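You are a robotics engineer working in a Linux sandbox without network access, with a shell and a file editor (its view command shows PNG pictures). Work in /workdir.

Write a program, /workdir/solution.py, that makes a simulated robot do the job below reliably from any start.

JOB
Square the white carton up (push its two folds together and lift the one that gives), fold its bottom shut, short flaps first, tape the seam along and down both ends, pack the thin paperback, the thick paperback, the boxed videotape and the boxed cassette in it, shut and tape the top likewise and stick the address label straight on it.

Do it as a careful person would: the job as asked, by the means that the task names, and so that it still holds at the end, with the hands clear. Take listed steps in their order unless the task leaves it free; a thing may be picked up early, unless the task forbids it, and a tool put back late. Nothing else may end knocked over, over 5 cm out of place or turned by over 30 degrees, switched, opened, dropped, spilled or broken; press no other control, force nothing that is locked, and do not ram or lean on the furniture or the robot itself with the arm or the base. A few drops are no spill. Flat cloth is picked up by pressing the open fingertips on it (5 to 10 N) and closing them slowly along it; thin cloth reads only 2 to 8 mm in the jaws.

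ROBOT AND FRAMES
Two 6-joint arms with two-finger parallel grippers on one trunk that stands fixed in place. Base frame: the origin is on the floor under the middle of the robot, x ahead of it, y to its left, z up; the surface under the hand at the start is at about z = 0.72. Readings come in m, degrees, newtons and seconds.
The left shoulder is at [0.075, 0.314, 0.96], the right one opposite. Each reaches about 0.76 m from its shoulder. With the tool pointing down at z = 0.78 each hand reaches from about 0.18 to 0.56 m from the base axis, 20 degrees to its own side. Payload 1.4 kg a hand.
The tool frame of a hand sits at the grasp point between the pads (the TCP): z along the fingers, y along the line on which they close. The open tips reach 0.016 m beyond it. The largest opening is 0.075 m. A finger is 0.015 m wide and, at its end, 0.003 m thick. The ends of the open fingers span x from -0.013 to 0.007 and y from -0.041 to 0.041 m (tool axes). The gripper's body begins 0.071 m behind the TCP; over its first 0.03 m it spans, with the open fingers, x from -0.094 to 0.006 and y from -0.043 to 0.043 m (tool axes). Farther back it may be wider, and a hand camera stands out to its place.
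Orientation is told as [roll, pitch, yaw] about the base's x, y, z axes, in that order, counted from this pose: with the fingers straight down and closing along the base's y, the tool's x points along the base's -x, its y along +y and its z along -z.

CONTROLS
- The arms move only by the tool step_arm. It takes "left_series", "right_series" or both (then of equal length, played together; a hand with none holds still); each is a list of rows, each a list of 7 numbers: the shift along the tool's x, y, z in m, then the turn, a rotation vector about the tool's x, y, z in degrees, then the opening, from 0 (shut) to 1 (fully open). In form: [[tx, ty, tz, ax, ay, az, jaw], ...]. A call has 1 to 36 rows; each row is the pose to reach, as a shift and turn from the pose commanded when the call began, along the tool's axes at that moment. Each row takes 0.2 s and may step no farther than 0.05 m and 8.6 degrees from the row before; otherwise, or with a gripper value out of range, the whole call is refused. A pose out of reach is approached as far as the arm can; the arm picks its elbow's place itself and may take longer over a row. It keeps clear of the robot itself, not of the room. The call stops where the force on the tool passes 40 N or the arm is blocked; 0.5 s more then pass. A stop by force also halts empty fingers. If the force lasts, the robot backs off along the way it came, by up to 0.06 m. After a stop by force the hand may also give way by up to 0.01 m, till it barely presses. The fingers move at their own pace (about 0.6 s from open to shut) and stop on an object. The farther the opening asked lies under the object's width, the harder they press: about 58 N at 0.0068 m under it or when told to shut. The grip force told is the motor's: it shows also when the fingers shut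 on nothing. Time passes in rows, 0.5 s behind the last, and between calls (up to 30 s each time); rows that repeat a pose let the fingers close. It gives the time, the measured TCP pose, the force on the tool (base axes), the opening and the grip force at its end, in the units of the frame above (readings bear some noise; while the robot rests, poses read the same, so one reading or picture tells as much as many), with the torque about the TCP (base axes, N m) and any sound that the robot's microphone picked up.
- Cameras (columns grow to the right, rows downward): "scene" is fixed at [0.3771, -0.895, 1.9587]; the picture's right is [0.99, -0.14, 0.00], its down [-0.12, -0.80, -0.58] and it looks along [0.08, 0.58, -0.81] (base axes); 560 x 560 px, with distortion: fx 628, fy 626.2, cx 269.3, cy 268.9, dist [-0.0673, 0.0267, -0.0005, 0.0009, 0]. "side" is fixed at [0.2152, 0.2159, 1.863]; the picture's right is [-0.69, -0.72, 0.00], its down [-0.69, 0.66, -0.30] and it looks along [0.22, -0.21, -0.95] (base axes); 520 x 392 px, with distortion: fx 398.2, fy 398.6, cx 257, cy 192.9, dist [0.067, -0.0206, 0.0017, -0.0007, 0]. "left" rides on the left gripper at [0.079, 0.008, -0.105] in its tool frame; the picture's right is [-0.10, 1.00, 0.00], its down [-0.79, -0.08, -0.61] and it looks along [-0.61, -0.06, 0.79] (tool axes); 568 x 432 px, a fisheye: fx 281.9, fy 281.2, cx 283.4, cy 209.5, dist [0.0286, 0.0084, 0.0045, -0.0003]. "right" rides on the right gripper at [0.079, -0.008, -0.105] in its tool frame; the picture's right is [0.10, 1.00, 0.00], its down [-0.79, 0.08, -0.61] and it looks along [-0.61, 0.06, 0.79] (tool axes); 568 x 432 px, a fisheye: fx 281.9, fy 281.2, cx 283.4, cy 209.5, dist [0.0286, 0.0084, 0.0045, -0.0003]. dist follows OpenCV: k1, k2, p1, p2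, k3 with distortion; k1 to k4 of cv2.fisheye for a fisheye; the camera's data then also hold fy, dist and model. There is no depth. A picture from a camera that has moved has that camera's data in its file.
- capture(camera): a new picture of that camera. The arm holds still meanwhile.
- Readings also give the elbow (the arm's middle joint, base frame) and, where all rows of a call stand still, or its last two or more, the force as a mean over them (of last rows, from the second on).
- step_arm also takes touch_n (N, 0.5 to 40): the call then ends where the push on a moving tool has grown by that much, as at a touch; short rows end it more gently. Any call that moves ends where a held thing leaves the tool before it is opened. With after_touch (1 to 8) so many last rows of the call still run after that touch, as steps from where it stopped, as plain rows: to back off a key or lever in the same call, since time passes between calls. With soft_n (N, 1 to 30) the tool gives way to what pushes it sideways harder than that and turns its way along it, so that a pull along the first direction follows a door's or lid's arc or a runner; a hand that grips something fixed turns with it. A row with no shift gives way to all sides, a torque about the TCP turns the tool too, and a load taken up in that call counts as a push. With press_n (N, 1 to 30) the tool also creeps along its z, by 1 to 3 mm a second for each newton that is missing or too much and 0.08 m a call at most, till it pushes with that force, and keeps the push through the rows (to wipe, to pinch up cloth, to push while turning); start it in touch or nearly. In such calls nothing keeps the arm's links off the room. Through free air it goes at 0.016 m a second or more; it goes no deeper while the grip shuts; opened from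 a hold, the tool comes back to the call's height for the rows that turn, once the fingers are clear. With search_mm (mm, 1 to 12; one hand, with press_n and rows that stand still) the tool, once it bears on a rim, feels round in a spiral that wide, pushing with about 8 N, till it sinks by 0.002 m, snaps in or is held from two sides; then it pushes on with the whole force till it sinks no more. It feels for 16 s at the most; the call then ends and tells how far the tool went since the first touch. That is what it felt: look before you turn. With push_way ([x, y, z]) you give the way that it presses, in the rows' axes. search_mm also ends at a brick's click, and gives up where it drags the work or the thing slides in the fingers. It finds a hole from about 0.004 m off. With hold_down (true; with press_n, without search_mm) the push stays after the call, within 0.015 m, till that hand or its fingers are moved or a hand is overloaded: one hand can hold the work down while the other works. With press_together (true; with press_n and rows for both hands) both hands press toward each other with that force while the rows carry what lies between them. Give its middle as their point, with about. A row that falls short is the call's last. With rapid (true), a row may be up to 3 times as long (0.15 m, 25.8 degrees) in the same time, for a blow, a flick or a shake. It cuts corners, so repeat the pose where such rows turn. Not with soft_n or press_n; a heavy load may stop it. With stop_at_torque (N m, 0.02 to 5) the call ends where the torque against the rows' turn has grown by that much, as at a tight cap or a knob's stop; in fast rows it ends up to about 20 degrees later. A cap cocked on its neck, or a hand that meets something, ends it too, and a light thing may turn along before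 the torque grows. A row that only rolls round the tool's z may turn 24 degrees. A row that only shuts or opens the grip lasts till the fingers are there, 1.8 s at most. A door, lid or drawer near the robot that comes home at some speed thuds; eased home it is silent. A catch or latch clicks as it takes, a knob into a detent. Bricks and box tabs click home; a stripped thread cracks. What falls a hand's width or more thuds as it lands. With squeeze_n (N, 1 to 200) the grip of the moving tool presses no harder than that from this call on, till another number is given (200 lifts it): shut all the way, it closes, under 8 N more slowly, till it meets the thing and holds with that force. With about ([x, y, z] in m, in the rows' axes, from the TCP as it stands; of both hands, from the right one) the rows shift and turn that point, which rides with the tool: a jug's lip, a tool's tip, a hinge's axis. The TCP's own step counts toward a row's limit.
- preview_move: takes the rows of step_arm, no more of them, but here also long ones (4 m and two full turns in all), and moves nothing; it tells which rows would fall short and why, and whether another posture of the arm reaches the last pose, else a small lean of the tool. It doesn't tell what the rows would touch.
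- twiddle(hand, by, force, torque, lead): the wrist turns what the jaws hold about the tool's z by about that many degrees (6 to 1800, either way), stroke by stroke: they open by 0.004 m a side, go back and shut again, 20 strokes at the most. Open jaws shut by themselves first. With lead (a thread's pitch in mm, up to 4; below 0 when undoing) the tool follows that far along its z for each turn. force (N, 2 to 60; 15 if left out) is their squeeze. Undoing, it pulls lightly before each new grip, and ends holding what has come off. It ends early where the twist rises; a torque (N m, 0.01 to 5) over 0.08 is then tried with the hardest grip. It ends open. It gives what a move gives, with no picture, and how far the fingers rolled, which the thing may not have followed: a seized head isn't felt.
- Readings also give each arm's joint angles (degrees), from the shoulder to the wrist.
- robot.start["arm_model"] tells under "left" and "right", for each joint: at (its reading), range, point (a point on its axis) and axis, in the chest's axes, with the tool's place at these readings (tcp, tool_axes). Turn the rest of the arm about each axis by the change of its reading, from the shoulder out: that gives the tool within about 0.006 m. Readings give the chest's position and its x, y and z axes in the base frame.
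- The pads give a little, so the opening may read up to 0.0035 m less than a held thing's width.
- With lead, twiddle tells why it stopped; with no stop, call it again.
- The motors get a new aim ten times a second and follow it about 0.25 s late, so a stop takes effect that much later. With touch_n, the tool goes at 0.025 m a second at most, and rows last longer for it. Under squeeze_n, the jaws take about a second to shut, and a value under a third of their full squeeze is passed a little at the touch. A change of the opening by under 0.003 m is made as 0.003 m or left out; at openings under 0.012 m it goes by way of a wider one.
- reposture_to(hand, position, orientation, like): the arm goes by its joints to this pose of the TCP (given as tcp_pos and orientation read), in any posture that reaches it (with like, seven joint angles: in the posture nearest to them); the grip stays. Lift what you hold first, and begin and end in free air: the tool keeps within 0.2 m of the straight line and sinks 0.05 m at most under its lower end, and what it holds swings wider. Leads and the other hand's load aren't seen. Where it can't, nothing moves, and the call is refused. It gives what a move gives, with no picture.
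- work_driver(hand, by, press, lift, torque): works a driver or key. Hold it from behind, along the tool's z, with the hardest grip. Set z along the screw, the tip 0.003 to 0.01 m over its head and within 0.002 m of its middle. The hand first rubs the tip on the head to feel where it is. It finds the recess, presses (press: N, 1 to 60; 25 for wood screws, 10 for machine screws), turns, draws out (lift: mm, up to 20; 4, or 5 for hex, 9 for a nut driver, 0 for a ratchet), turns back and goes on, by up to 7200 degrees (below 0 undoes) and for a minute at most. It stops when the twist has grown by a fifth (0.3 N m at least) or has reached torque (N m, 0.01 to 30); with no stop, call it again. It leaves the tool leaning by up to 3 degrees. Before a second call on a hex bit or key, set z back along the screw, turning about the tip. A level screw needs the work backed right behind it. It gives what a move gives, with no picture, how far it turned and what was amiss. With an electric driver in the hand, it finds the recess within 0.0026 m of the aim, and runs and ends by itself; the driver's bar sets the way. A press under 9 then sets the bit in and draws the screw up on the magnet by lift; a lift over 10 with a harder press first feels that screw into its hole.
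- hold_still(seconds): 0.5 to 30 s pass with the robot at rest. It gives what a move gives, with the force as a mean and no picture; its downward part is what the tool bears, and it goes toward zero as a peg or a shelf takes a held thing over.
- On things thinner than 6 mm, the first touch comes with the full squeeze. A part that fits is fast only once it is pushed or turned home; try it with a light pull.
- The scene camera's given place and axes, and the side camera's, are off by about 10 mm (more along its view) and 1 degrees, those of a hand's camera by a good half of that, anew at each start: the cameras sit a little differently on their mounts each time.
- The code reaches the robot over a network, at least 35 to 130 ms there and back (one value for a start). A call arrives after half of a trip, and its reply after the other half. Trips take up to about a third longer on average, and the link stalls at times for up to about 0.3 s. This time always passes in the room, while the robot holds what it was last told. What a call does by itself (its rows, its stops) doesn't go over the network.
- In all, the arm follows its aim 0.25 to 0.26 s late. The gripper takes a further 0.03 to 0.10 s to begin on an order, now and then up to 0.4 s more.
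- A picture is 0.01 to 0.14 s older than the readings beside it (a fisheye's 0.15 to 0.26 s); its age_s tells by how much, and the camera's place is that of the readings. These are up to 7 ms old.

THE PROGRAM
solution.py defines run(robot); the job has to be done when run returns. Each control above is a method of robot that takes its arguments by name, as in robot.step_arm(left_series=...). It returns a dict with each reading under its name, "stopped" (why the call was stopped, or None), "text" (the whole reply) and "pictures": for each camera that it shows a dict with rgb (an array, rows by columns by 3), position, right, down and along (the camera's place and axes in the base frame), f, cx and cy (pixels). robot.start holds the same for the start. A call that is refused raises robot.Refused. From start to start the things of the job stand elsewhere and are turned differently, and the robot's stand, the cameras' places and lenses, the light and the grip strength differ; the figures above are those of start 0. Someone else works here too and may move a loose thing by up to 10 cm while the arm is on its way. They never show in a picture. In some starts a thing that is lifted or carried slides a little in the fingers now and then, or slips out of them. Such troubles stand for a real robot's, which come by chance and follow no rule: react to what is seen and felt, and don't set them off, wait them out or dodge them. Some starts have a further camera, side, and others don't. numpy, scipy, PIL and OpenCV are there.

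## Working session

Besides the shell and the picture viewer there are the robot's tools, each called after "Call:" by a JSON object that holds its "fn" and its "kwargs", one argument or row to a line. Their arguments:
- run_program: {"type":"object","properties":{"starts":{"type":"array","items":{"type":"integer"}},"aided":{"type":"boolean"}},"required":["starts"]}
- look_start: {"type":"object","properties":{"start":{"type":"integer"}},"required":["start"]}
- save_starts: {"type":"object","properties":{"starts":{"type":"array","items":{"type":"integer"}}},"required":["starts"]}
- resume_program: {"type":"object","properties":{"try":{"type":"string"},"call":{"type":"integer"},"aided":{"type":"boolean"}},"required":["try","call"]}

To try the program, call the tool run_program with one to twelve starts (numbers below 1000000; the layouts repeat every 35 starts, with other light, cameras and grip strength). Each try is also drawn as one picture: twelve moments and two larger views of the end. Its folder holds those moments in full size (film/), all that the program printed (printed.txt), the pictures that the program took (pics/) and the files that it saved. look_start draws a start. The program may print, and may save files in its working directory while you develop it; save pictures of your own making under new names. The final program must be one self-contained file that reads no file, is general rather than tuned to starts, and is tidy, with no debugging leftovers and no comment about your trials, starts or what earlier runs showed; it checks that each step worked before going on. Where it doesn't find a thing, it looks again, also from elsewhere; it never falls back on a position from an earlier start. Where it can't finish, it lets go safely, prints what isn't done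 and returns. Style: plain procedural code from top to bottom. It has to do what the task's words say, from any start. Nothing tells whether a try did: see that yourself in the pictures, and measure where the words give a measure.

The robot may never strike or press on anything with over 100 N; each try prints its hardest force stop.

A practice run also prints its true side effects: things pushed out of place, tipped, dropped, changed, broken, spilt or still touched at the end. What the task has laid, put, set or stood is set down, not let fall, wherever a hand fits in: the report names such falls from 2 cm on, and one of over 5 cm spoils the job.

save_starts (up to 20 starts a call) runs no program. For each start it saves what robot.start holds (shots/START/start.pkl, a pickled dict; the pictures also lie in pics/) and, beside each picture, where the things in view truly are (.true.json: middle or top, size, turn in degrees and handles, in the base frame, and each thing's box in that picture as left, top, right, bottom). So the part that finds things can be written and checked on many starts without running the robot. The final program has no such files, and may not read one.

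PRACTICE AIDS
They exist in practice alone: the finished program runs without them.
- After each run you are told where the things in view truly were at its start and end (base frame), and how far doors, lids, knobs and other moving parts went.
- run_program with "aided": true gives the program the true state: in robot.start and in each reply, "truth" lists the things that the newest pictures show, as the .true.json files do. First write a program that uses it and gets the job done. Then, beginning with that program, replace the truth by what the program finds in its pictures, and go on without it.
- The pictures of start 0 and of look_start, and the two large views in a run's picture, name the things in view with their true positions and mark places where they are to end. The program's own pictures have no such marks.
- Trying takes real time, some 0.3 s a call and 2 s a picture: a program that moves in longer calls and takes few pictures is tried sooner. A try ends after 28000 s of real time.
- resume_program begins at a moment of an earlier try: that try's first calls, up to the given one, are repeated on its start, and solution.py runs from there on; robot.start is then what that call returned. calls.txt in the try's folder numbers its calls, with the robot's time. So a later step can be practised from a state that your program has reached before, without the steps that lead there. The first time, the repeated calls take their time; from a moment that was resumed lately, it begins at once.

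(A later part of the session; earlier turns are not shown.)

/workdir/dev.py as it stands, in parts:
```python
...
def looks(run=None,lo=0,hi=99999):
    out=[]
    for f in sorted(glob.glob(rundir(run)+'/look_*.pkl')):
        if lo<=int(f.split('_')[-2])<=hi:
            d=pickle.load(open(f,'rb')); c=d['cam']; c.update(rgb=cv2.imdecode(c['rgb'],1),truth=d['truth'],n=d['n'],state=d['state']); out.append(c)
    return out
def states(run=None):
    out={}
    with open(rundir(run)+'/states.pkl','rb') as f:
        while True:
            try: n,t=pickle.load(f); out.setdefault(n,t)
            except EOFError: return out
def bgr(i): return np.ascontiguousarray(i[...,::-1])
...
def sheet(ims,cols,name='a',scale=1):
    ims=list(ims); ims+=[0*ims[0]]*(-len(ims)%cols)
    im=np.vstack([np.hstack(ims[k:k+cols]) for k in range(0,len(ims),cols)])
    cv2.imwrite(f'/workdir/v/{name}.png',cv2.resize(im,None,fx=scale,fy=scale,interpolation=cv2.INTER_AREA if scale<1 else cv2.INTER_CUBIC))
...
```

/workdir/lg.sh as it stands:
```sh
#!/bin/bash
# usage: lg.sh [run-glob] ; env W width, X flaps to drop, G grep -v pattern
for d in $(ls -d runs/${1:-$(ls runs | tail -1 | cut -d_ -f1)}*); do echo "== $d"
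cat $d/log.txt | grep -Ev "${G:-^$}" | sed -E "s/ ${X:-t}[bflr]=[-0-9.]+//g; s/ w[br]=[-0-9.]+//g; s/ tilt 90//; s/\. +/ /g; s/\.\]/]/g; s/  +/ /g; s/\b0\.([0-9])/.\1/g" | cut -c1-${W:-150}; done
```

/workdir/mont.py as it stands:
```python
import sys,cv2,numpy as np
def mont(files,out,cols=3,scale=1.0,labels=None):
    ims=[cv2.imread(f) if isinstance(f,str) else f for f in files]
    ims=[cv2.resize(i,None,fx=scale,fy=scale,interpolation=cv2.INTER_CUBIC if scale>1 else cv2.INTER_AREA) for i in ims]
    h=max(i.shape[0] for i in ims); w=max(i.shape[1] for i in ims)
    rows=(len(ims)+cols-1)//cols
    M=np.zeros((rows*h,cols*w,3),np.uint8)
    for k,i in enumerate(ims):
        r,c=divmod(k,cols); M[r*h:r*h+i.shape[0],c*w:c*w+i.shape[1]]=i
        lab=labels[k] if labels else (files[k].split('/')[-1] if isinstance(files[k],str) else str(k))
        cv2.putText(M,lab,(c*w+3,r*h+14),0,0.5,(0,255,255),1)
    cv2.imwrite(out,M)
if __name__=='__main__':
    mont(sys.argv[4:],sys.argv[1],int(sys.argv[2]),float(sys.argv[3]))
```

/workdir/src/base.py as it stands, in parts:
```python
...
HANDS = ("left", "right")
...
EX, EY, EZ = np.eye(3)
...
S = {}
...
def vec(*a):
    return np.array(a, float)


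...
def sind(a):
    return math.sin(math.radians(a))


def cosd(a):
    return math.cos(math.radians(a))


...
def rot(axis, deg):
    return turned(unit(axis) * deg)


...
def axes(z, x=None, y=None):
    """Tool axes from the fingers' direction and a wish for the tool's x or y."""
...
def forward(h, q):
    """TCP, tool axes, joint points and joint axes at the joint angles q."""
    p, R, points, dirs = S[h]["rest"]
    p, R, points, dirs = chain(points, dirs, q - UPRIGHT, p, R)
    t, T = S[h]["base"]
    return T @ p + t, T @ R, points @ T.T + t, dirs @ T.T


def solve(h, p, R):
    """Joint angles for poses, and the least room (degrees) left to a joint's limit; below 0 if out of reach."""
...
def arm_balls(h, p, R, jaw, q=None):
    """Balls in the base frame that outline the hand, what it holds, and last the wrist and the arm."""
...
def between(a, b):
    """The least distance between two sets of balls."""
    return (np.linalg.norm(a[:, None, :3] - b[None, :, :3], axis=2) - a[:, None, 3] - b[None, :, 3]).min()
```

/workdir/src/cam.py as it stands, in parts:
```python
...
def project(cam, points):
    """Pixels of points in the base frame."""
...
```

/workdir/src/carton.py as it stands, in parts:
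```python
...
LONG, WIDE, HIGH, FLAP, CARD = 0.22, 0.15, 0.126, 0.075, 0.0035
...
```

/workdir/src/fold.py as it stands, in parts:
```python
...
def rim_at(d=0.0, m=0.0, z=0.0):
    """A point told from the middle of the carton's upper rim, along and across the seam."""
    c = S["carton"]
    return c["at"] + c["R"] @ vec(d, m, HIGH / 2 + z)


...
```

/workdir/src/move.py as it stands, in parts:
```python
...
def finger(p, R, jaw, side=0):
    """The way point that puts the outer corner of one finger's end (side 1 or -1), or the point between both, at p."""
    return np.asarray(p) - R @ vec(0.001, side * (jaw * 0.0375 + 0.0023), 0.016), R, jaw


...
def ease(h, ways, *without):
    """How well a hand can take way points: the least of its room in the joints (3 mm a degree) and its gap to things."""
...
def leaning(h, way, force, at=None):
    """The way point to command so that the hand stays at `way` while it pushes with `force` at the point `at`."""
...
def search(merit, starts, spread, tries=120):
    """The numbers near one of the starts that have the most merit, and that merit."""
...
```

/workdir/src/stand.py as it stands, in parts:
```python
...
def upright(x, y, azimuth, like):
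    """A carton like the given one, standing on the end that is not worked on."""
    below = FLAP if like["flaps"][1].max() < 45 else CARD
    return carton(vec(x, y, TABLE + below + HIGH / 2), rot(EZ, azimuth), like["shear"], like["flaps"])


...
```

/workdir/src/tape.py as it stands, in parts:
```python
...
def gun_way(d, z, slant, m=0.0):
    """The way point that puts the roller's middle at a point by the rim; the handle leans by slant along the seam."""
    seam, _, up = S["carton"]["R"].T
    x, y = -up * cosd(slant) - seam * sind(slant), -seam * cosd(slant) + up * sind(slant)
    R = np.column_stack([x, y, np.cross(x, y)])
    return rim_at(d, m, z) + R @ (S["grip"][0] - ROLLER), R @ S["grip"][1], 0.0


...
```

Call:
{"fn": "resume_program", "kwargs": {
  "try": "065_start9",
  "call": 128,
  "aided": true
}}

```text
start 9: the program ran to its end; ended at 354 s after 100 calls; force stops 0; side effects: post gun is still touched; picture: runs/066_start9/film.png
truly, at the start (base frame, m): white carton middle [0.495, 0.045, 0.722], turned -90.0 degrees; thin paperback middle [0.639, 0.417, 0.782], turned -132.0 degrees; white carton inside top [0.437, 0.045, 0.798], turned -90.0 degrees; thick paperback middle [0.601, 0.375, 0.783], turned -132.0 degrees; boxed videotape middle [0.561, 0.331, 0.78], turned -132.0 degrees; boxed cassette middle [0.525, 0.292, 0.763], turned -132.0 degrees; address label middle [0.445, -0.448, 0.803], turned -90.0 degrees; white carton back bottom flap middle [0.393, -0.105, 0.731], turned to 0.0 degrees (shut 90.0, open 0.0); white carton front bottom flap middle [0.393, 0.045, 0.722], turned to 0.0 degrees (shut 90.0, open 0.0); white carton left bottom flap middle [0.397, 0.08, 0.728], turned to 0.0 degrees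 (shut 90.0, open 0.0); white carton back wall middle [0.494, -0.105, 0.731], turned to 178.0 degrees (shut 90.0, open 0.0); white carton left wall middle [0.495, 0.08, 0.728], turned to 2.0 degrees (shut 90.0, open 0.0); white carton back top flap middle [0.596, -0.105, 0.731], turned to 0.0 degrees (shut 90.0, open 0.0); white carton front top flap middle [0.596, 0.045, 0.722], turned to 0.0 degrees (shut 90.0, open 0.0); white carton left top flap middle [0.592, 0.08, 0.728], turned to 0.0 degrees (shut 90.0, open 0.0); blue tape gun middle [0.508, -0.306, 0.757], turned 2.0 degrees
truly, at the end (base frame, m): white carton middle [0.324, -0.018, 0.859], turned -56.0 degrees; thin paperback middle [0.639, 0.417, 0.782], turned -132.0 degrees; white carton inside top [0.387, 0.025, 0.916], turned -56.0 degrees; thick paperback middle [0.601, 0.375, 0.783], turned -132.0 degrees; boxed videotape middle [0.561, 0.331, 0.78], turned -132.0 degrees; boxed cassette middle [0.525, 0.292, 0.763], turned -132.0 degrees; address label middle [0.445, -0.448, 0.803], turned -90.0 degrees; white carton back bottom flap middle [0.42, 0.046, 0.922], turned to 90.1 degrees (shut 90.0, open 0.0); blue tape gun middle [0.469, -0.093, 1.148], turned -49.0 degrees; white carton right bottom flap middle [0.429, -0.036, 0.918], turned to 89.8 degrees (shut 90.0, open 0.0); white carton back wall middle [0.451, 0.067, 0.859], turned to 90.5 degrees (shut 90.0, open 0.0); white carton front bottom flap middle [0.355, 0.003, 0.922], turned to 89.7 degrees (shut 90.0, open 0.0); white carton left bottom flap middle [0.346, 0.085, 0.918], turned to 89.8 degrees (shut 90.0, open 0.0); white carton right wall middle [0.451, -0.068, 0.859], turned to 89.5 degrees (shut 90.0, open 0.0); white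 carton left wall middle [0.324, 0.117, 0.859], turned to 89.5 degrees (shut 90.0, open 0.0); white carton back top flap middle [0.451, 0.067, 0.758], turned to 0.5 degrees (shut 90.0, open 0.0)
truly, parts that move: white carton back bottom flap turns from 90 (shut) to 0 (open) degrees: 0 at the start, -9.8 to 90.3 on the way, 90.1 at the end; white carton front bottom flap turns from 90 (shut) to 0 (open) degrees: 0 at the start, -7.6 to 90.3 on the way, 89.7 at the end; white carton left bottom flap turns from 90 (shut) to 0 (open) degrees: 0 at the start, 0 to 105.5 on the way, 89.8 at the end; white carton back wall turns from 90 (shut) to 0 (open) degrees: 178 at the start, 90.2 to 178 on the way, 90.5 at the end; white carton left wall turns from 90 (shut) to 0 (open) degrees: 2 at the start, 2 to 89.8 on the way, 89.5 at the end; white carton back top flap turns from 90 (shut) to 0 (open) degrees: 0 at the start, -4.3 to 1.9 on the way, 0.5 at the end; white carton front top flap turns from 90 (shut) to 0 (open) degrees: 0 at the start, -0.2 to 3.2 on the way, 0.8 at the end; white carton left top flap turns from 90 (shut) to 0 (open) degrees: 0 at the start, -0.4 to 0 on the way, -0.4 at the end
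```

```bash
cd /workdir && W=220 ./lg.sh; ls runs/066_start9 | head -50
```

```text
== runs/066_start9
 [76] t=234.5 n=137 at [460 -14 857] az 125.8 sh 88 fl [104 1 110 -2] seen .92 | err [ 1 -2 -3] -.9 | b75 f-1 l88 l87 r89
 [creased] t=237.7 n=141 at [475 -10 857] az 127.4 sh 88 fl [86 -0 89 42] seen .86 | err [-0 -2 -2] -.4 | b42 f-1 l84 l87 r88
 [76] t=263.5 n=152 at [455 -25 858] az 132.0 sh 90 fl [88 77 88 35] seen .85 | err [ 2 5 -2] .2 | b35 f75 l89 l90 r89
 [creased] t=266.7 n=156 at [448 -41 858] az 131.2 sh 90 fl [88 44 88 36] seen .86 | err [-1 -1 -1] .4 | b35 f43 l87 l90 r86
#### mark creased call 156 t 266.7
 [held] t=273.2 n=161 at [463 -57 857] az 128.7 sh 90 fl [90 91 90 91] seen .88 | err [-2 -1 -2] -.1 | b90 f90 l90 l90 r90
 l tip [95 3 3] err [-55 -11 58] rerr [-4 17 -1] F [ 0 0 17] w .0436
#### mark long call 161 t 273.2
 parking [-.2016 -.0213 46.4763] .0173
 find gun [ .424 -.321] 2.0 .31
 G taken n 168 handle [ 422 -319 757] 1.0 0 w .0218 grip [18 0 -4] true [20 -1 -4] rot [ 0 -.1 .4] err [-3 3 2] q [-2 50 87 43 90 -5]
 G carried .025 n 171 handle [ 312 -392 782] 46.0 0 w .0218 grip [18 0 -4] true [20 -1 -4] rot [-0 -.5 -.2] err [-2 4 0] q [ -8 26 124 31 90 -54]
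 G laid n 175 handle [ 313 -392 757] 46.0 0 w .0449 grip [18 0 -4] true [23 -7 92] rot [ 0 -.6 .7] err [ 5 2 -4] q [ -8 15 118 46 90 -55]
 find gun [ .318 -.396] 47.2 .28
 G taken n 182 handle [ 318 -395 757] 48.0 0 w .0218 grip [40 0 -4] true [40 -1 -4] rot [-0 -0 -.2] err [-4 1 2] q [-21 25 134 21 89 111]
 G lifted n 187 handle [ 317 -394 856] 48.0 1 w .0218 grip [40 0 -4] true [40 -1 -5] rot [ 0 .5 -.1] err [-0 1 -2] q [-21 9 127 44 89 111]
#### mark gun call 187 t 304.5
 R free [-142 3 -53] [-140 3 -50] beta -65 F [-7 -5 -7] [ 0 1 16] trim [0 0 0]
 [free] t=312.0 n=191 at [463 -57 857] az 128.7 sh 90 fl [90 91 90 91] seen .88 | err [-2 -1 -2] -.1 | b90 f90 l90 l90 r90
 ~~ call 192 ['heard: rip']
 R press [-128 -4 -56] [-125 -4 -52] beta -65 F [-11 -3 -8] [-0 1 16] trim [-3 -3 -2]
 [press] t=314.1 n=194 at [463 -57 857] az 128.7 sh 90 fl [90 91 90 91] seen .88 | err [-2 -1 -2] -.1 | b90 f90 l90 l90 r90
 ~~ call 195 ['heard: rip']
 R up [-125 -3 2] [-122 -3 4] beta -64 F [-10 -4 -7] [ 1 0 17] trim [-3 -3 -2]
 [up] t=316.9 n=197 at [463 -57 857] az 128.7 sh 90 fl [90 91 90 91] seen .88 | err [-4 -2 -4] -.1 | b90 f90 l90 l90 r90
 R corner [-122 -1 5] [-122 -1 4] beta -20 F [-7 -6 -4] [-1 0 15] trim [-3 -3 -2]
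 [corner] t=322.8 n=200 at [463 -57 857] az 128.7 sh 90 fl [90 91 90 91] seen .88 | err [-2 -1 -2] -.1 | b90 f90 l90 l90 r90
 ~~ call 201 ['heard: rip, rip']
 R mid [-84 -3 18] [-89 -4 21] beta 18 F [-12 -5 -0] [ 4 1 20] trim [-3 -3 -2]
 [mid] t=328.8 n=203 at [463 -57 857] az 128.7 sh 90 fl [90 91 90 91] seen .88 | err [-27 -2 -19] -.1 | b90 f90 l90 l90 r90
 ~~ call 204 ['heard: rip']
 R hold [-10 -1 -4] [-11 -3 -1] beta 4 F [-2 -3 -4] [ 3 -1 21] trim [-3 -3 -2]
 [hold] t=336.6 n=210 at [453 -64 857] az 123.8 sh 90 fl [90 91 90 91] seen .12 | err [-112 -2 -3] -1.0 | b90 f90 l90 l90 r90
#### mark hold call 210 t 336.6
 ~~ call 211 ['heard: snap, rip, rip, rip']
 R near [95 -4 15] [93 -5 17] beta 27 F [-3 3 -1] [ 3 -2 21] trim [-3 -3 -2]
 [near] t=342.2 n=213 at [453 -64 857] az 123.8 sh 90 fl [90 91 90 91] seen .12 | err [-113 -3 -3] -1.0 | b90 f90 l90 l90 r90
 ~~ call 214 ['heard: rip']
 R round [98 8 14] [96 6 16] beta 51 F [-3 2 -1] [ 5 0 20] trim [-3 -3 -2]
 [round] t=346.2 n=216 at [453 -64 857] az 123.8 sh 90 fl [90 91 90 91] seen .12 | err [-113 -8 -3] -1.0 | b90 f90 l90 l90 r90
 R down [97 7 15] [96 5 16] beta 51 F [-1 -0 1] [ 5 0 20] trim [-3 -3 -2]
 [down] t=347.1 n=219 at [453 -64 857] az 123.8 sh 90 fl [90 91 90 91] seen .12 | err [-113 -8 -3] -1.0 | b90 f90 l90 l90 r90
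 R cut [97 7 15] [96 5 16] beta 51 F [-0 -0 1] [ 5 -0 21] trim [-3 -3 -2]
 [cut] t=348.1 n=223 at [453 -64 857] az 123.8 sh 90 fl [90 91 90 91] seen .12 | err [-113 -8 -3] -1.0 | b90 f90 l90 l90 r90
 ~~ call 224 ['heard: rip, snap']
 [off] t=354.1 n=228 at [453 -64 857] az 123.8 sh 90 fl [90 91 90 91] seen .12 | err [-113 -1 -3] -1.0 | b90 f90 l90 l90 r90
#### mark taped call 228 t 354.1
calls.txt
film
film.png
log.txt
look_0136_scene.pkl
look_0137_side.pkl
look_0139_scene.pkl
look_0140_side.pkl
look_0141_right.pkl
look_0146_scene.pkl
look_0147_side.pkl
look_0148_right.pkl
look_0151_scene.pkl
look_0152_side.pkl
look_0154_scene.pkl
look_0155_side.pkl
look_0156_right.pkl
look_0159_scene.pkl
look_0160_side.pkl
look_0161_right.pkl
look_0163_scene.pkl
look_0164_side.pkl
look_0165_right.pkl
look_0170_scene.pkl
look_0171_side.pkl
look_0174_scene.pkl
look_0175_side.pkl
look_0177_scene.pkl
look_0178_side.pkl
look_0179_right.pkl
look_0183_right.pkl
look_0185_right.pkl
look_0186_scene.pkl
look_0187_side.pkl
look_0190_scene.pkl
look_0191_side.pkl
look_0193_scene.pkl
look_0194_side.pkl
look_0196_scene.pkl
look_0197_side.pkl
look_0199_scene.pkl
look_0200_side.pkl
look_0202_scene.pkl
look_0203_side.pkl
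look_0207_scene.pkl
look_0208_side.pkl
look_0209_scene.pkl
look_0210_side.pkl
look_0212_scene.pkl
look_0213_side.pkl
```

View /workdir/runs/066_start9/film.png

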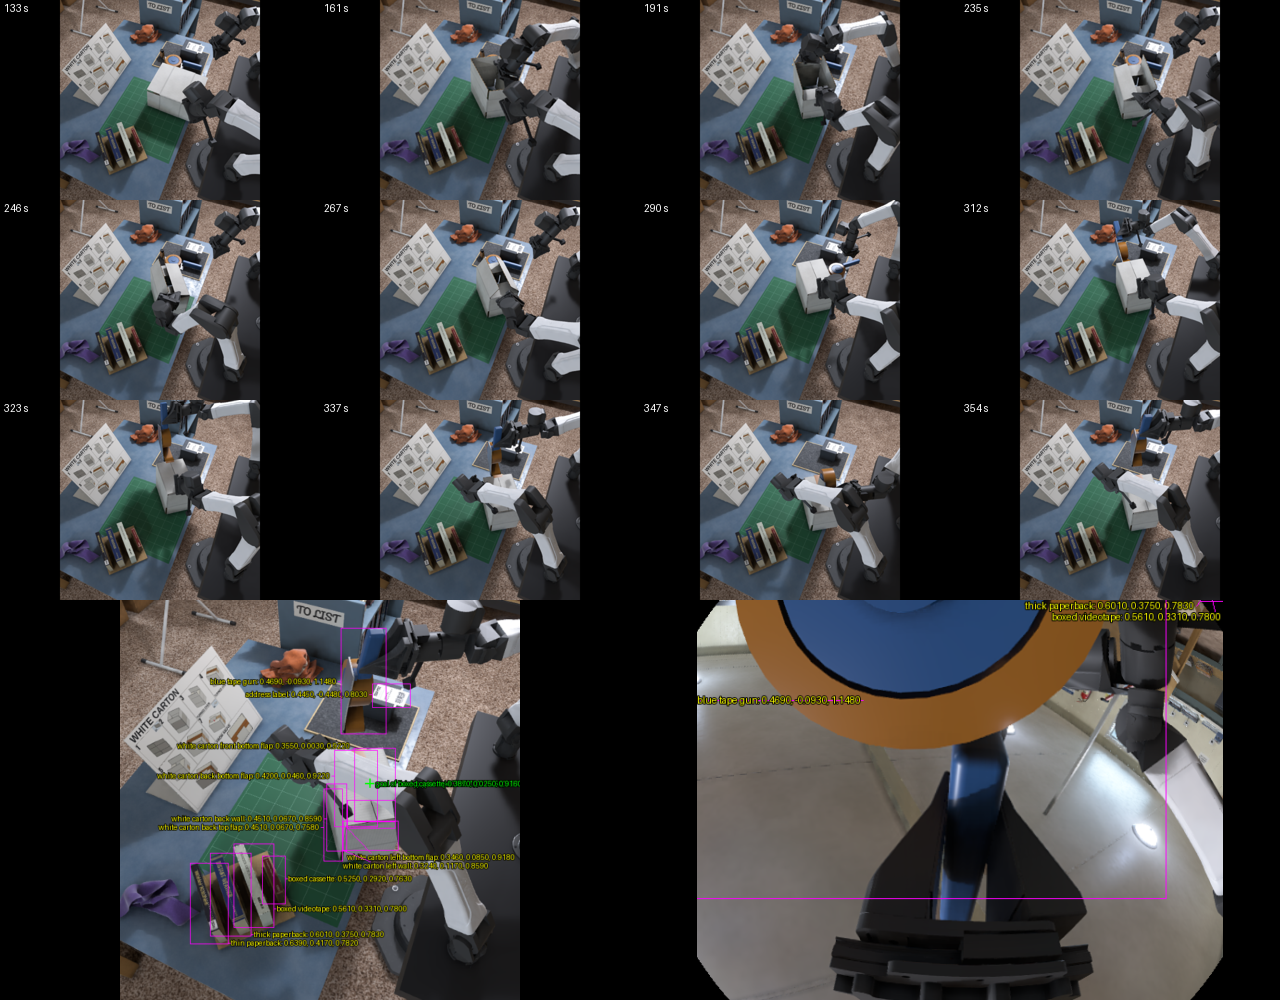

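```bash
cd /workdir && cat dev.py && cat > /tmp/a.py <<'E'
exec(open('dev.py').read())
L=looks('066_start9',190,230)
print([(l['n'],l['cam']['name']) for l in L])
E
python3 /tmp/a.py; sed -n 1,400p runs/066_start9/calls.txt | tail -45 | cut -c1-200
```

```text
import pickle,glob,sys,json,time
for _n in open('/workdir/src/ORDER').read().split(): exec(compile(open(f'/workdir/src/{_n}.py').read(),f'/workdir/src/{_n}.py','exec'))
np.set_printoptions(precision=4, suppress=True, linewidth=200)
sys.path.insert(0,'/workdir')
from mont import mont
def start(s): return pickle.load(open(f'/workdir/shots/{s}/start.pkl','rb'))
def rundir(run=None):
    if not run: return sorted(glob.glob('/workdir/runs/*'))[-1]
    return (glob.glob('/workdir/runs/'+run) or glob.glob('/workdir/runs/'+run+'_*'))[0]
def looks(run=None,lo=0,hi=99999):
    out=[]
    for f in sorted(glob.glob(rundir(run)+'/look_*.pkl')):
        if lo<=int(f.split('_')[-2])<=hi:
            d=pickle.load(open(f,'rb')); c=d['cam']; c.update(rgb=cv2.imdecode(c['rgb'],1),truth=d['truth'],n=d['n'],state=d['state']); out.append(c)
    return out
def states(run=None):
    out={}
    with open(rundir(run)+'/states.pkl','rb') as f:
        while True:
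            try: n,t=pickle.load(f); out.setdefault(n,t)
            except EOFError: return out
def bgr(i): return np.ascontiguousarray(i[...,::-1])
def true_things(s):
    out={}
    for f in sorted(glob.glob(f'/workdir/shots/{s}/pics/*.true.json')):
        for t in json.load(open(f))['things']: out[t['name']]=t
    return out
def sheet(ims,cols,name='a',scale=1):
    ims=list(ims); ims+=[0*ims[0]]*(-len(ims)%cols)
    im=np.vstack([np.hstack(ims[k:k+cols]) for k in range(0,len(ims),cols)])
    cv2.imwrite(f'/workdir/v/{name}.png',cv2.resize(im,None,fx=scale,fy=scale,interpolation=cv2.INTER_AREA if scale<1 else cv2.INTER_CUBIC))
load_arms(start(9))
def surveys(*runs):
    DS=pickle.load(open('/workdir/old/survey060.pkl','rb')) if not runs else {}
    for d in sorted(sum([glob.glob(f'/workdir/runs/{r}_*/survey.pkl') for r in runs or ['*']],[])):
        run=d.split('/')[-2]; s=int(run.split('start')[1])
        if s in DS: continue
        C=looks(run)[:18]
        for c,(a,R) in zip(C,pickle.load(open(d,'rb'))): c['at'],c['R']=a,R
        DS[s]=C
    for C in DS.values():
        for c in C: c.setdefault('name',c.get('hand'))
    return DS
LAYOUTS=pickle.load(open('/workdir/old/layouts.pkl','rb'))
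def draw(cam,c,kind=None):
    im=bgr(cam['rgb']).copy() if kind is None else cv2.cvtColor(np.uint8(card_paint(cam)*255),cv2.COLOR_GRAY2BGR)
    im[cam['hidden']>0]//=2
    w,n=outline(cam,c); px=project(cam,rims(c).reshape(-1,3))
    for p in px[w]: cv2.circle(im,(int(p[0]*16),int(p[1]*16)),16,(0,0,255),-1,shift=4)
    return im

def setup(s):
    """room from the truth of a layout"""
    S.clear(); load_arms(start(s)); T=LAYOUTS[s]
    S["room"]={"table": [box((0.6, 0, TABLE - 0.05), (0.75, 2, 0.1)), box((-0.1, 0, 0.68), (0.4, 0.8, 0.4))]}
    flat=lambda p: vec(p[0],p[1],TABLE)
    l=T['address label']; lab=(flat(l['centre']),(l['yaw']+180)%180-90); put('label',lab)
    put('board',(beside(lab,0.065,0.068),lab[1])); put('gun',(beside(S['board'],-0.094,0.053),lab[1]+2))
    a,b=vec(*T['thin paperback']['centre']),vec(*T['boxed cassette']['centre']); rack=(flat((a+b)/2),math.degrees(math.atan2(*(b-a)[1::-1]))-90); put('rack',rack)
    for n,i in ITEMS.items(): put(n,(beside(rack,0,i['slot']),rack[1]))
    if 'white carton' in T:
        c=T['white carton']; put_carton(lying(vec(*c['centre'])+rot(EZ,c['yaw'])@vec(0.075,0,0),c['yaw'],2))
    else:
        w=T.get('white carton left wall') or T['white carton back wall']; ax=w['axis']; yaw=math.degrees(math.atan2(ax[1],ax[0]))+90
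        put_carton(lying(vec(*w['centre'])+rot(EZ,yaw)@vec(0.11 if 'left' in w['name'] else -0.075,0,0),yaw,2))
    S['edge']=0.29
    for h in HANDS: S[h]['mount']=(vec(0.079,0,-0.105),np.eye(3))
def plan_view(extra=(),size=380):
    im=np.full((size*3//5,size,3),255,np.uint8); k=size/1.3
    pt=lambda p:(int((0.65-p[1])*k),int((0.9-p[0])*k))
    for col,boxes in [((150,150,150),obstacles('table','carton')),((0,160,0),S['room'].get('carton',[]))]+list(extra):
        for c,h,R in boxes:
            P=c+(np.array(list(np.ndindex(2,2,2)))*2-1)*h@R.T
            cv2.polylines(im,[cv2.convexHull(np.array([pt(p) for p in P]))],True,col,1)
    return im
184 304.5 s step_arm
185 304.6 s capture
186 304.7 s capture
187 304.8 s capture
188 310.4 s step_arm
189 312.0 s step_arm
190 312.0 s capture
191 312.1 s capture
192 314.1 s step_arm
193 314.2 s capture
194 314.2 s capture
195 316.9 s step_arm
196 316.9 s capture
197 317.0 s capture
198 322.8 s step_arm
199 322.9 s capture
200 323.0 s capture
201 328.8 s step_arm
202 328.9 s capture
203 329.0 s capture
204 330.6 s step_arm
205 334.2 s step_arm
206 336.6 s step_arm
207 336.6 s capture
208 336.7 s capture
209 336.9 s capture
210 337.0 s capture
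211 342.2 s step_arm
212 342.2 s capture
213 342.3 s capture
214 346.2 s step_arm
215 346.2 s capture
216 346.3 s capture
217 347.1 s step_arm
218 347.2 s capture
219 347.2 s capture
220 347.3 s capture
221 348.1 s step_arm
222 348.2 s capture
223 348.3 s capture
224 352.7 s step_arm
225 354.1 s step_arm
226 354.1 s capture
227 354.2 s capture
228 354.3 s captureTraceback (most recent call last):
  File "/tmp/a.py", line 3, in <module>
    print([(l['n'],l['cam']['name']) for l in L])
                   ~^^^^^^^
KeyError: 'cam'
```

```bash
cd /workdir && rm -f v/a.png; cat > /tmp/a.py <<'E'
exec(open('dev.py').read())
L=looks('066_start9',190,230)
ims=[]
for l in L:
    if l['name']=='scene' and l['n'] in (193,196,199,202,207,212,215,226):
        p=project(l,np.array([[0.46,-0.05,0.93]]))[0].astype(int)
        im=bgr(l['rgb'])[p[1]-100:p[1]+100,p[0]-100:p[0]+100]
        im=cv2.resize(im,None,fx=1.7,fy=1.7,interpolation=cv2.INTER_CUBIC); cv2.putText(im,str(l['n']),(5,20),0,0.7,(0,255,255),2)
        ims.append(im)
sheet(ims,4)
for l in L:
    if l['name']=='side':
        T=l['truth']; print(l['n'],T['white carton']['centre'],T['white carton']['yaw'],T['white carton']['tilt'],[ (n[13:],t['now']) for n,t in T.items() if 'top flap' in n and t['fresh']])
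E
python3 /tmp/a.py
```

```text
191 [0.398, -0.111, 0.859] -52.0 90 [('front top flap', 0.8), ('left top flap', -0.4)]
194 [0.398, -0.111, 0.859] -52.0 90 [('left top flap', -0.4)]
197 [0.396, -0.109, 0.861] -52.0 90 [('left top flap', -0.3)]
200 [0.398, -0.111, 0.859] -52.0 90 [('left top flap', -0.3)]
203 [0.382, -0.091, 0.876] -52.0 90 [('left top flap', -0.3)]
208 [0.324, -0.019, 0.859] -56.0 90 [('back top flap', 0.0), ('right top flap', 0.0)]
210 [0.324, -0.019, 0.859] -56.0 90 [('back top flap', 0.0), ('right top flap', 0.0)]
213 [0.323, -0.019, 0.859] -56.0 90 [('back top flap', -0.5)]
216 [0.319, -0.022, 0.859] -56.0 90 [('back top flap', -4.3)]
219 [0.319, -0.022, 0.859] -56.0 90 [('back top flap', -4.3)]
223 [0.319, -0.022, 0.859] -56.0 90 [('back top flap', -4.3)]
227 [0.324, -0.018, 0.859] -56.0 90 [('back top flap', 0.5)]
```

View /workdir/v/a.png

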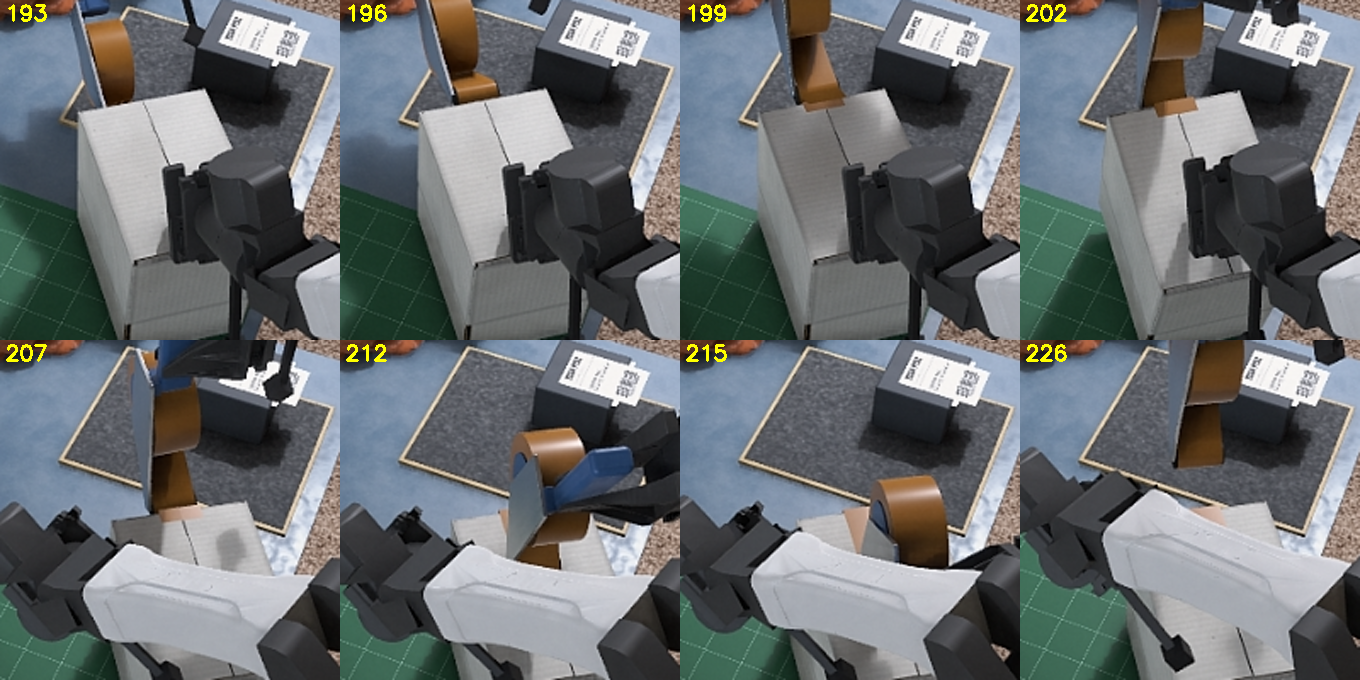

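```bash
cd /workdir && cat > /tmp/a.py <<'E'
exec(open('dev.py').read())
T=states('066_start9')
for n in (198,201,211,214,217,221):
    r=T[n]['last']; print(n,r['stopped'],'|',[l[:260] for l in r['text'].split('\n') if not any(k in l for k in ('tcp_pos','orientation','wrist_','width','grasp','elbow','chest','time','truth'))][:5])
E
python3 /tmp/a.py; cat dry.py
```

```text
198 None | ['left_joint angles: [36.5, 8.0, 0.0, 128.3, -17.1, 76.4, -6.8]', 'right_joint angles: [-5.3, 21.5, 0.0, 95.4, -21.7, 47.5, 19.7]', "left joints allow a turn about the tool's z of: [110.0, -130.0]", "right joints allow a turn about the tool's z of: [90.0, -130.0]"]
201 None | ['left_joint angles: [36.4, 7.7, 0.0, 128.3, -17.7, 76.4, -6.5]', 'right_joint angles: [22.3, -3.1, 0.0, 117.3, -21.5, 81.8, -14.1]', "right joints allow a turn about the tool's z of: [120.0, -110.0]", 'heard: rip, rip']
211 None | ['left_joint angles: [16.7, 35.1, 0.0, 87.0, 25.6, 36.7, 9.5]', 'right_joint angles: [59.4, 0.1, 0.0, 116.4, -22.8, 118.4, -24.3]', "right joints allow a turn about the tool's z of: [140.0, -90.0]", 'heard: snap, rip, rip, rip']
214 out of reach | ['left_joint angles: [17.2, 38.7, 0.0, 80.4, 34.4, 34.9, 4.4]', 'right_joint angles: [72.3, 14.9, 0.0, 110.6, -29.2, 134.3, -47.4]', 'right hand out of reach, approached as far as the arm can: row 16 (row 16: the arm would meet the other arm; short by 0.003 m and 1.0 degrees)', "left joints allow a turn about the tool's z of: [120.0, -120.0]", "right joints allow a turn about the tool's z of: [20.0, 0.0]"]
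217 out of reach | ['left_joint angles: [17.2, 39.1, 0.0, 79.5, 35.5, 34.9, 4.3]', 'right_joint angles: [72.2, 14.9, 0.0, 110.6, -29.6, 134.5, -47.5]', 'right hand out of reach, approached as far as the arm can: row 1 (row 1: the arm would meet the other arm; short by 0.009 m and 3.0 degrees)', "right joints allow a turn about the tool's z of: [20.0, 0.0]"]
221 out of reach | ['left_joint angles: [17.2, 39.1, 0.0, 79.5, 35.5, 34.9, 4.3]', 'right_joint angles: [72.2, 14.9, 0.0, 110.6, -29.6, 134.5, -47.5]', 'right hand out of reach, approached as far as the arm can: row 1 (row 1: the arm would meet the other arm; short by 0.01 m and 3.0 degrees)', "right joints allow a turn about the tool's z of: [20.0, 0.0]"]
"""dry run of solution.py from its embedded resume state(s) with a perfect robot and no pictures"""
import sys, os, pickle, base64, zlib, numpy as np, traceback, time
os.makedirs('/tmp/dry', exist_ok=True); src = open('/workdir/solution.py').read(); os.chdir('/tmp/dry')
def dry(k):
    G = {}; exec(compile(src, '/workdir/solution.py', 'exec'), G); S = G['S']
    sts = pickle.loads(zlib.decompress(base64.b64decode(G['_RESUME'])))
    if k >= len(sts): return False
    n, st = sts[k]; warn = {}
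    def where():
        return '<'.join(f"{f.name}:{f.lineno}" for f in traceback.extract_stack()[::-1] if f.filename.endswith('solution.py') and f.name not in ('play', 'go', 'call', 'run', '<lambda>', 'travel', '<listcomp>', '<dictcomp>'))[:70]
    class R:
        Refused = RuntimeError
        start = st['last']; t = st['last']['time']; calls = 0; pics = 0
        def reply(s):
            r = dict(stopped=None, text='heard: rip snap', time=round(s.t, 1)); s.calls += 1
            for h in G['HANDS']:
                q = np.zeros(7); q[G['JOINTS']] = S[h]['sent']
                r.update({h + '_joint angles': q, h + '_width': max(S[h]['jaw'] * 0.075, 0.022 if 'take_gun' in where() else 0.003), h + '_wrist_force': np.zeros(3)})
            return r
        def step_arm(s, left_series=None, right_series=None, **o):
            for h, rows in (('left', left_series), ('right', right_series)):
                if rows:
                    a = np.array([[0] * 7] + rows); d = np.diff(a, axis=0)
                    assert np.isfinite(a).all() and len(rows) <= 36 and np.linalg.norm(d[:, :3], axis=1).max() <= 0.05 and 0 <= a[:, 6].min() and a[:, 6].max() <= 1, rows
                    if max(np.linalg.norm(G['rotvec'](G['turned'](p[3:6]).T @ G['turned'](q[3:6]))) for p, q in zip(a, a[1:])) > 8.6: warn[where()] = 'TURN'
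            s.t += 0.5 + 0.2 * len(left_series or right_series); return s.reply()
        def hold_still(s, seconds): s.t += seconds; return s.reply()
    wr = G['within_reach']
    play = G['play']
    def played(tracks, **o):
        for h, tr in tracks.items():
            room = min(G['solve'](h, p, Rr)[1] for p, Rr, j in tr)
            g = {name: min(G['gap'](G['arm_balls'](h, p, Rr, j), b) for p, Rr, j in tr[::2]) for name, b in S['room'].items() if name not in ('carton', 'table') and b}
            near = min(g, key=g.get)
            if room < 4.5 or g[near] < 0.004: warn[where() + ' ' + h[0]] = f"room {room:.0f} {near} {g[near]*1000:.0f}"
        ends = {h: tracks[h][-1] if h in tracks else S[h]['aim'] + (S[h]['jaw'],) for h in G['HANDS']}
        b = G['between'](*[G['arm_balls'](h, *w) for h, w in ends.items()])
        if b < 0.012: warn[where() + ' arms'] = f"{b*1000:.0f}"
        return play(tracks, **o)
    r = R()
    def look(name): r.pics += 1; return dict(name=name)
    G.update(play=played, look=look, has_moved=lambda *a, **k: False, fit_carton=lambda cams, c, **k: dict(c, seen=0.9),
             spot_of=lambda name, cams, centre, reach, yaw=0, *a, **k: (G['vec'](centre[0], centre[1], 0.72), yaw), log=lambda *a: print(*a) if os.environ.get('V') else None, check=lambda *a, **k: None, tt=lambda *a: None, tg=lambda *a: None, true_grip=lambda: S["grip"])
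    if os.path.exists('/workdir/dry_extra.py'): exec(open('/workdir/dry_extra.py').read(), G)
    t = time.time()
    try: G['run'](r)
    except Exception: print(''.join(traceback.format_exc().splitlines(True)[-7:]))
    for w, v in warn.items(): print('  ', w, v)
    print(f"dry {k}: calls {r.calls} pictures {r.pics} sim {r.t:.0f}s cpu {time.time() - t:.0f}s done {S.get('done')}")
    return True
k = 0
while dry(k): k += 1
```

```bash
cd /workdir && rm -f v/a.png; cat > /tmp/a.py <<'E'
exec(open('dev.py').read())
T=states('066_start9')
for n in (211,214,217):
    S.update(T[n]); 
    B={h:arm_balls(h,*forward(h,S[h]['read']+S[h]['offset'])[:2],0,S[h]['read']+S[h]['offset']) for h in HANDS}
    D=np.linalg.norm(B['left'][:,None,:3]-B['right'][None,:,:3],axis=2)-B['left'][:,None,3]-B['right'][None,:,3]
    i,j=np.unravel_index(D.argmin(),D.shape); print(n,D.min(),i-len(B['left']),j-len(B['right']),B['left'][i],B['right'][j])
    print(S['right']['range'].tolist())
L=looks('066_start9',215,216)
sheet([cv2.resize(bgr(l['rgb']),(560,560)) if l['name']=='scene' else cv2.resize(bgr(l['rgb'])[:,64:456],(560,560)) for l in L],2)
E
python3 /tmp/a.py
```

```text
211 0.032278608821114364 -127 -39 [0.4603 0.0423 0.9388 0.    ] [0.4108 0.0175 0.9533 0.025 ]
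[[-148.0, 173.0], [-88.0, 118.0], [2.0, 175.0], [-88.0, 88.0], [2.0, 178.0], [-118.0, 118.0]]
214 -0.013839502604508802 -12 -48 [0.3154 0.2246 1.147  0.042 ] [0.2935 0.1886 1.1452 0.014 ]
[[-148.0, 173.0], [-88.0, 118.0], [2.0, 175.0], [-88.0, 88.0], [2.0, 178.0], [-118.0, 118.0]]
217 -0.013261311308987273 -12 -48 [0.3169 0.2241 1.1466 0.042 ] [0.2946 0.1876 1.1467 0.014 ]
[[-148.0, 173.0], [-88.0, 118.0], [2.0, 175.0], [-88.0, 88.0], [2.0, 178.0], [-118.0, 118.0]]
```

View /workdir/v/a.png

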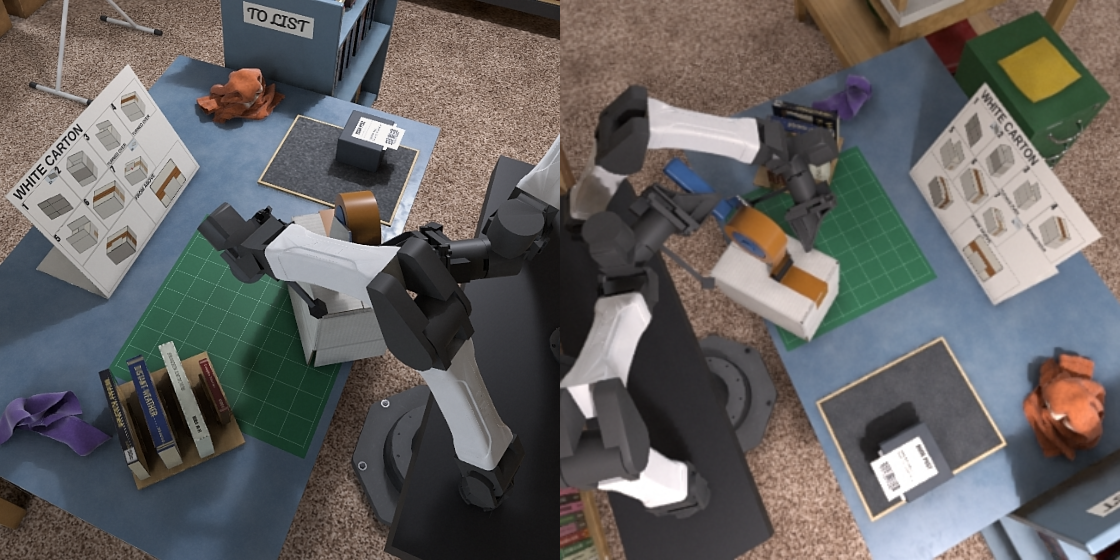

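```bash
cd /workdir && cat > /tmp/a.py <<'E'
exec(open('dev.py').read())
log=print
T=states('066_start9')
S.update(T[217]); load=S['right']['load']; S['right']['load']=[]
for key in ('read','sent'):
    B={h:arm_balls(h,*forward(h,S[h][key]+S[h]['offset'])[:2],0,S[h][key]+S[h]['offset']) for h in HANDS}
    D=np.linalg.norm(B['left'][:,None,:3]-B['right'][None,:,:3],axis=2)-B['left'][:,None,3]-B['right'][None,:,3]
    i,j=np.unravel_index(D.argmin(),D.shape); print(key,D.min(),i-len(B['left']),j-len(B['right']),B['left'][i],B['right'][j])
S.update(T[203]); 
c0=S['carton']; wall_d, top_z = LONG / 2 + CARD + 0.012, CARD + 0.012
def hold(x,force):
    R = axes(S["carton"]["R"] @ rot(EZ, x[1]) @ vec(sind(x[2]), 0, -cosd(x[2])), x=-EZ) @ rot(EZ, x[3])
    return leaning("left", finger(rim_at(x[0], -0.062, CARD), R, 0), force)
for (X,Y) in ((0.46,-0.055),(0.46,-0.02),(0.43,-0.05)):
  for az in (122,128,134,140):
    S['carton']=upright(X,Y,az,c0)
    path=[gun_way(0.02,top_z,5),gun_way(0.11,top_z,25),gun_way(wall_d+0.01,0.01,45),gun_way(wall_d,0,62),gun_way(wall_d,-0.055,62),gun_way(wall_d,-0.055,30)]
    first=[gun_way(-0.15,-0.055,-62),gun_way(-wall_d,0.01,-62),gun_way(-0.11,top_z,-20),gun_way(-0.11,top_z,0),gun_way(-0.05,top_z,0)]
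    RB=[arm_balls('right',*w)[::2] for w in path]; RB=np.vstack(RB)
    def merit(x):
        ways=[hold(x,0*EZ),hold(x,-14*EZ)]
        return min(min(between(arm_balls('left',*w)[::2],RB) for w in ways), ease('left',ways,'carton'),0.05)-abs(x[0]-0.03)*0.03
    x,m=search(merit,[(0.06,148,58,-60),(0.0,120,55,-60)],(0.02,12,6,15),80)
    print(X,Y,az,'right room',[round(float(solve('right',*w[:2])[1])) for w in first+path],np.round(x,2),round(m,3))
E
python3 /tmp/a.py
```

```text
read 0.032669187550848695 -2 -35 [0.2129 0.2553 1.133  0.042 ] [0.2215 0.1655 1.1241 0.016 ]
sent 0.033218619278931445 -2 -35 [0.2118 0.2556 1.1339 0.042 ] [0.2215 0.1655 1.1241 0.016 ]
0.46 -0.055 122 right room [38, 40, 54, 62, 58, 56, 56, 43, 39, 39, 51] [  0.1  151.98  56.99 -91.27] 0.008
0.46 -0.055 128 right room [35, 36, 48, 58, 61, 56, 58, 49, 44, 35, 49] [  0.11 144.77  59.12 -80.34] 0.029
0.46 -0.055 134 right room [25, 32, 42, 51, 59, 56, 53, 54, 43, 30, 43] [  0.08 136.1   70.9  -55.47] 0.037
0.46 -0.055 140 right room [-4, 14, 37, 45, 51, 57, 49, 47, 41, 27, 37] [  0.03 134.89  87.56 -45.43] 0.038
0.46 -0.02 122 right room [36, 43, 59, 64, 60, 60, 54, 42, 38, 38, 49] [  0.09 157.45  66.69 -96.2 ] -0.001
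0.46 -0.02 128 right room [38, 40, 53, 63, 63, 60, 60, 47, 43, 39, 51] [  0.09 151.87  54.47 -93.78] 0.011
0.46 -0.02 134 right room [29, 36, 47, 56, 64, 60, 60, 53, 46, 34, 49] [  0.11 142.22  55.8  -64.29] 0.03
0.46 -0.02 140 right room [3, 18, 42, 49, 56, 61, 55, 54, 43, 30, 44] [  0.04 147.23  66.66 -57.09] 0.038
0.43 -0.05 122 right room [32, 40, 54, 56, 52, 52, 51, 39, 35, 35, 47] [  0.1  151.87  54.22 -85.88] 0.007
0.43 -0.05 128 right room [34, 36, 48, 59, 55, 51, 56, 44, 40, 35, 48] [  0.12 141.81  55.73 -60.63] 0.028
0.43 -0.05 134 right room [31, 32, 43, 52, 58, 52, 51, 49, 43, 31, 41] [  0.05 145.88  71.2  -60.51] 0.037
0.43 -0.05 140 right room [23, 29, 38, 46, 53, 53, 47, 46, 41, 27, 36] [  0.03 134.89  87.56 -45.43] 0.038
```

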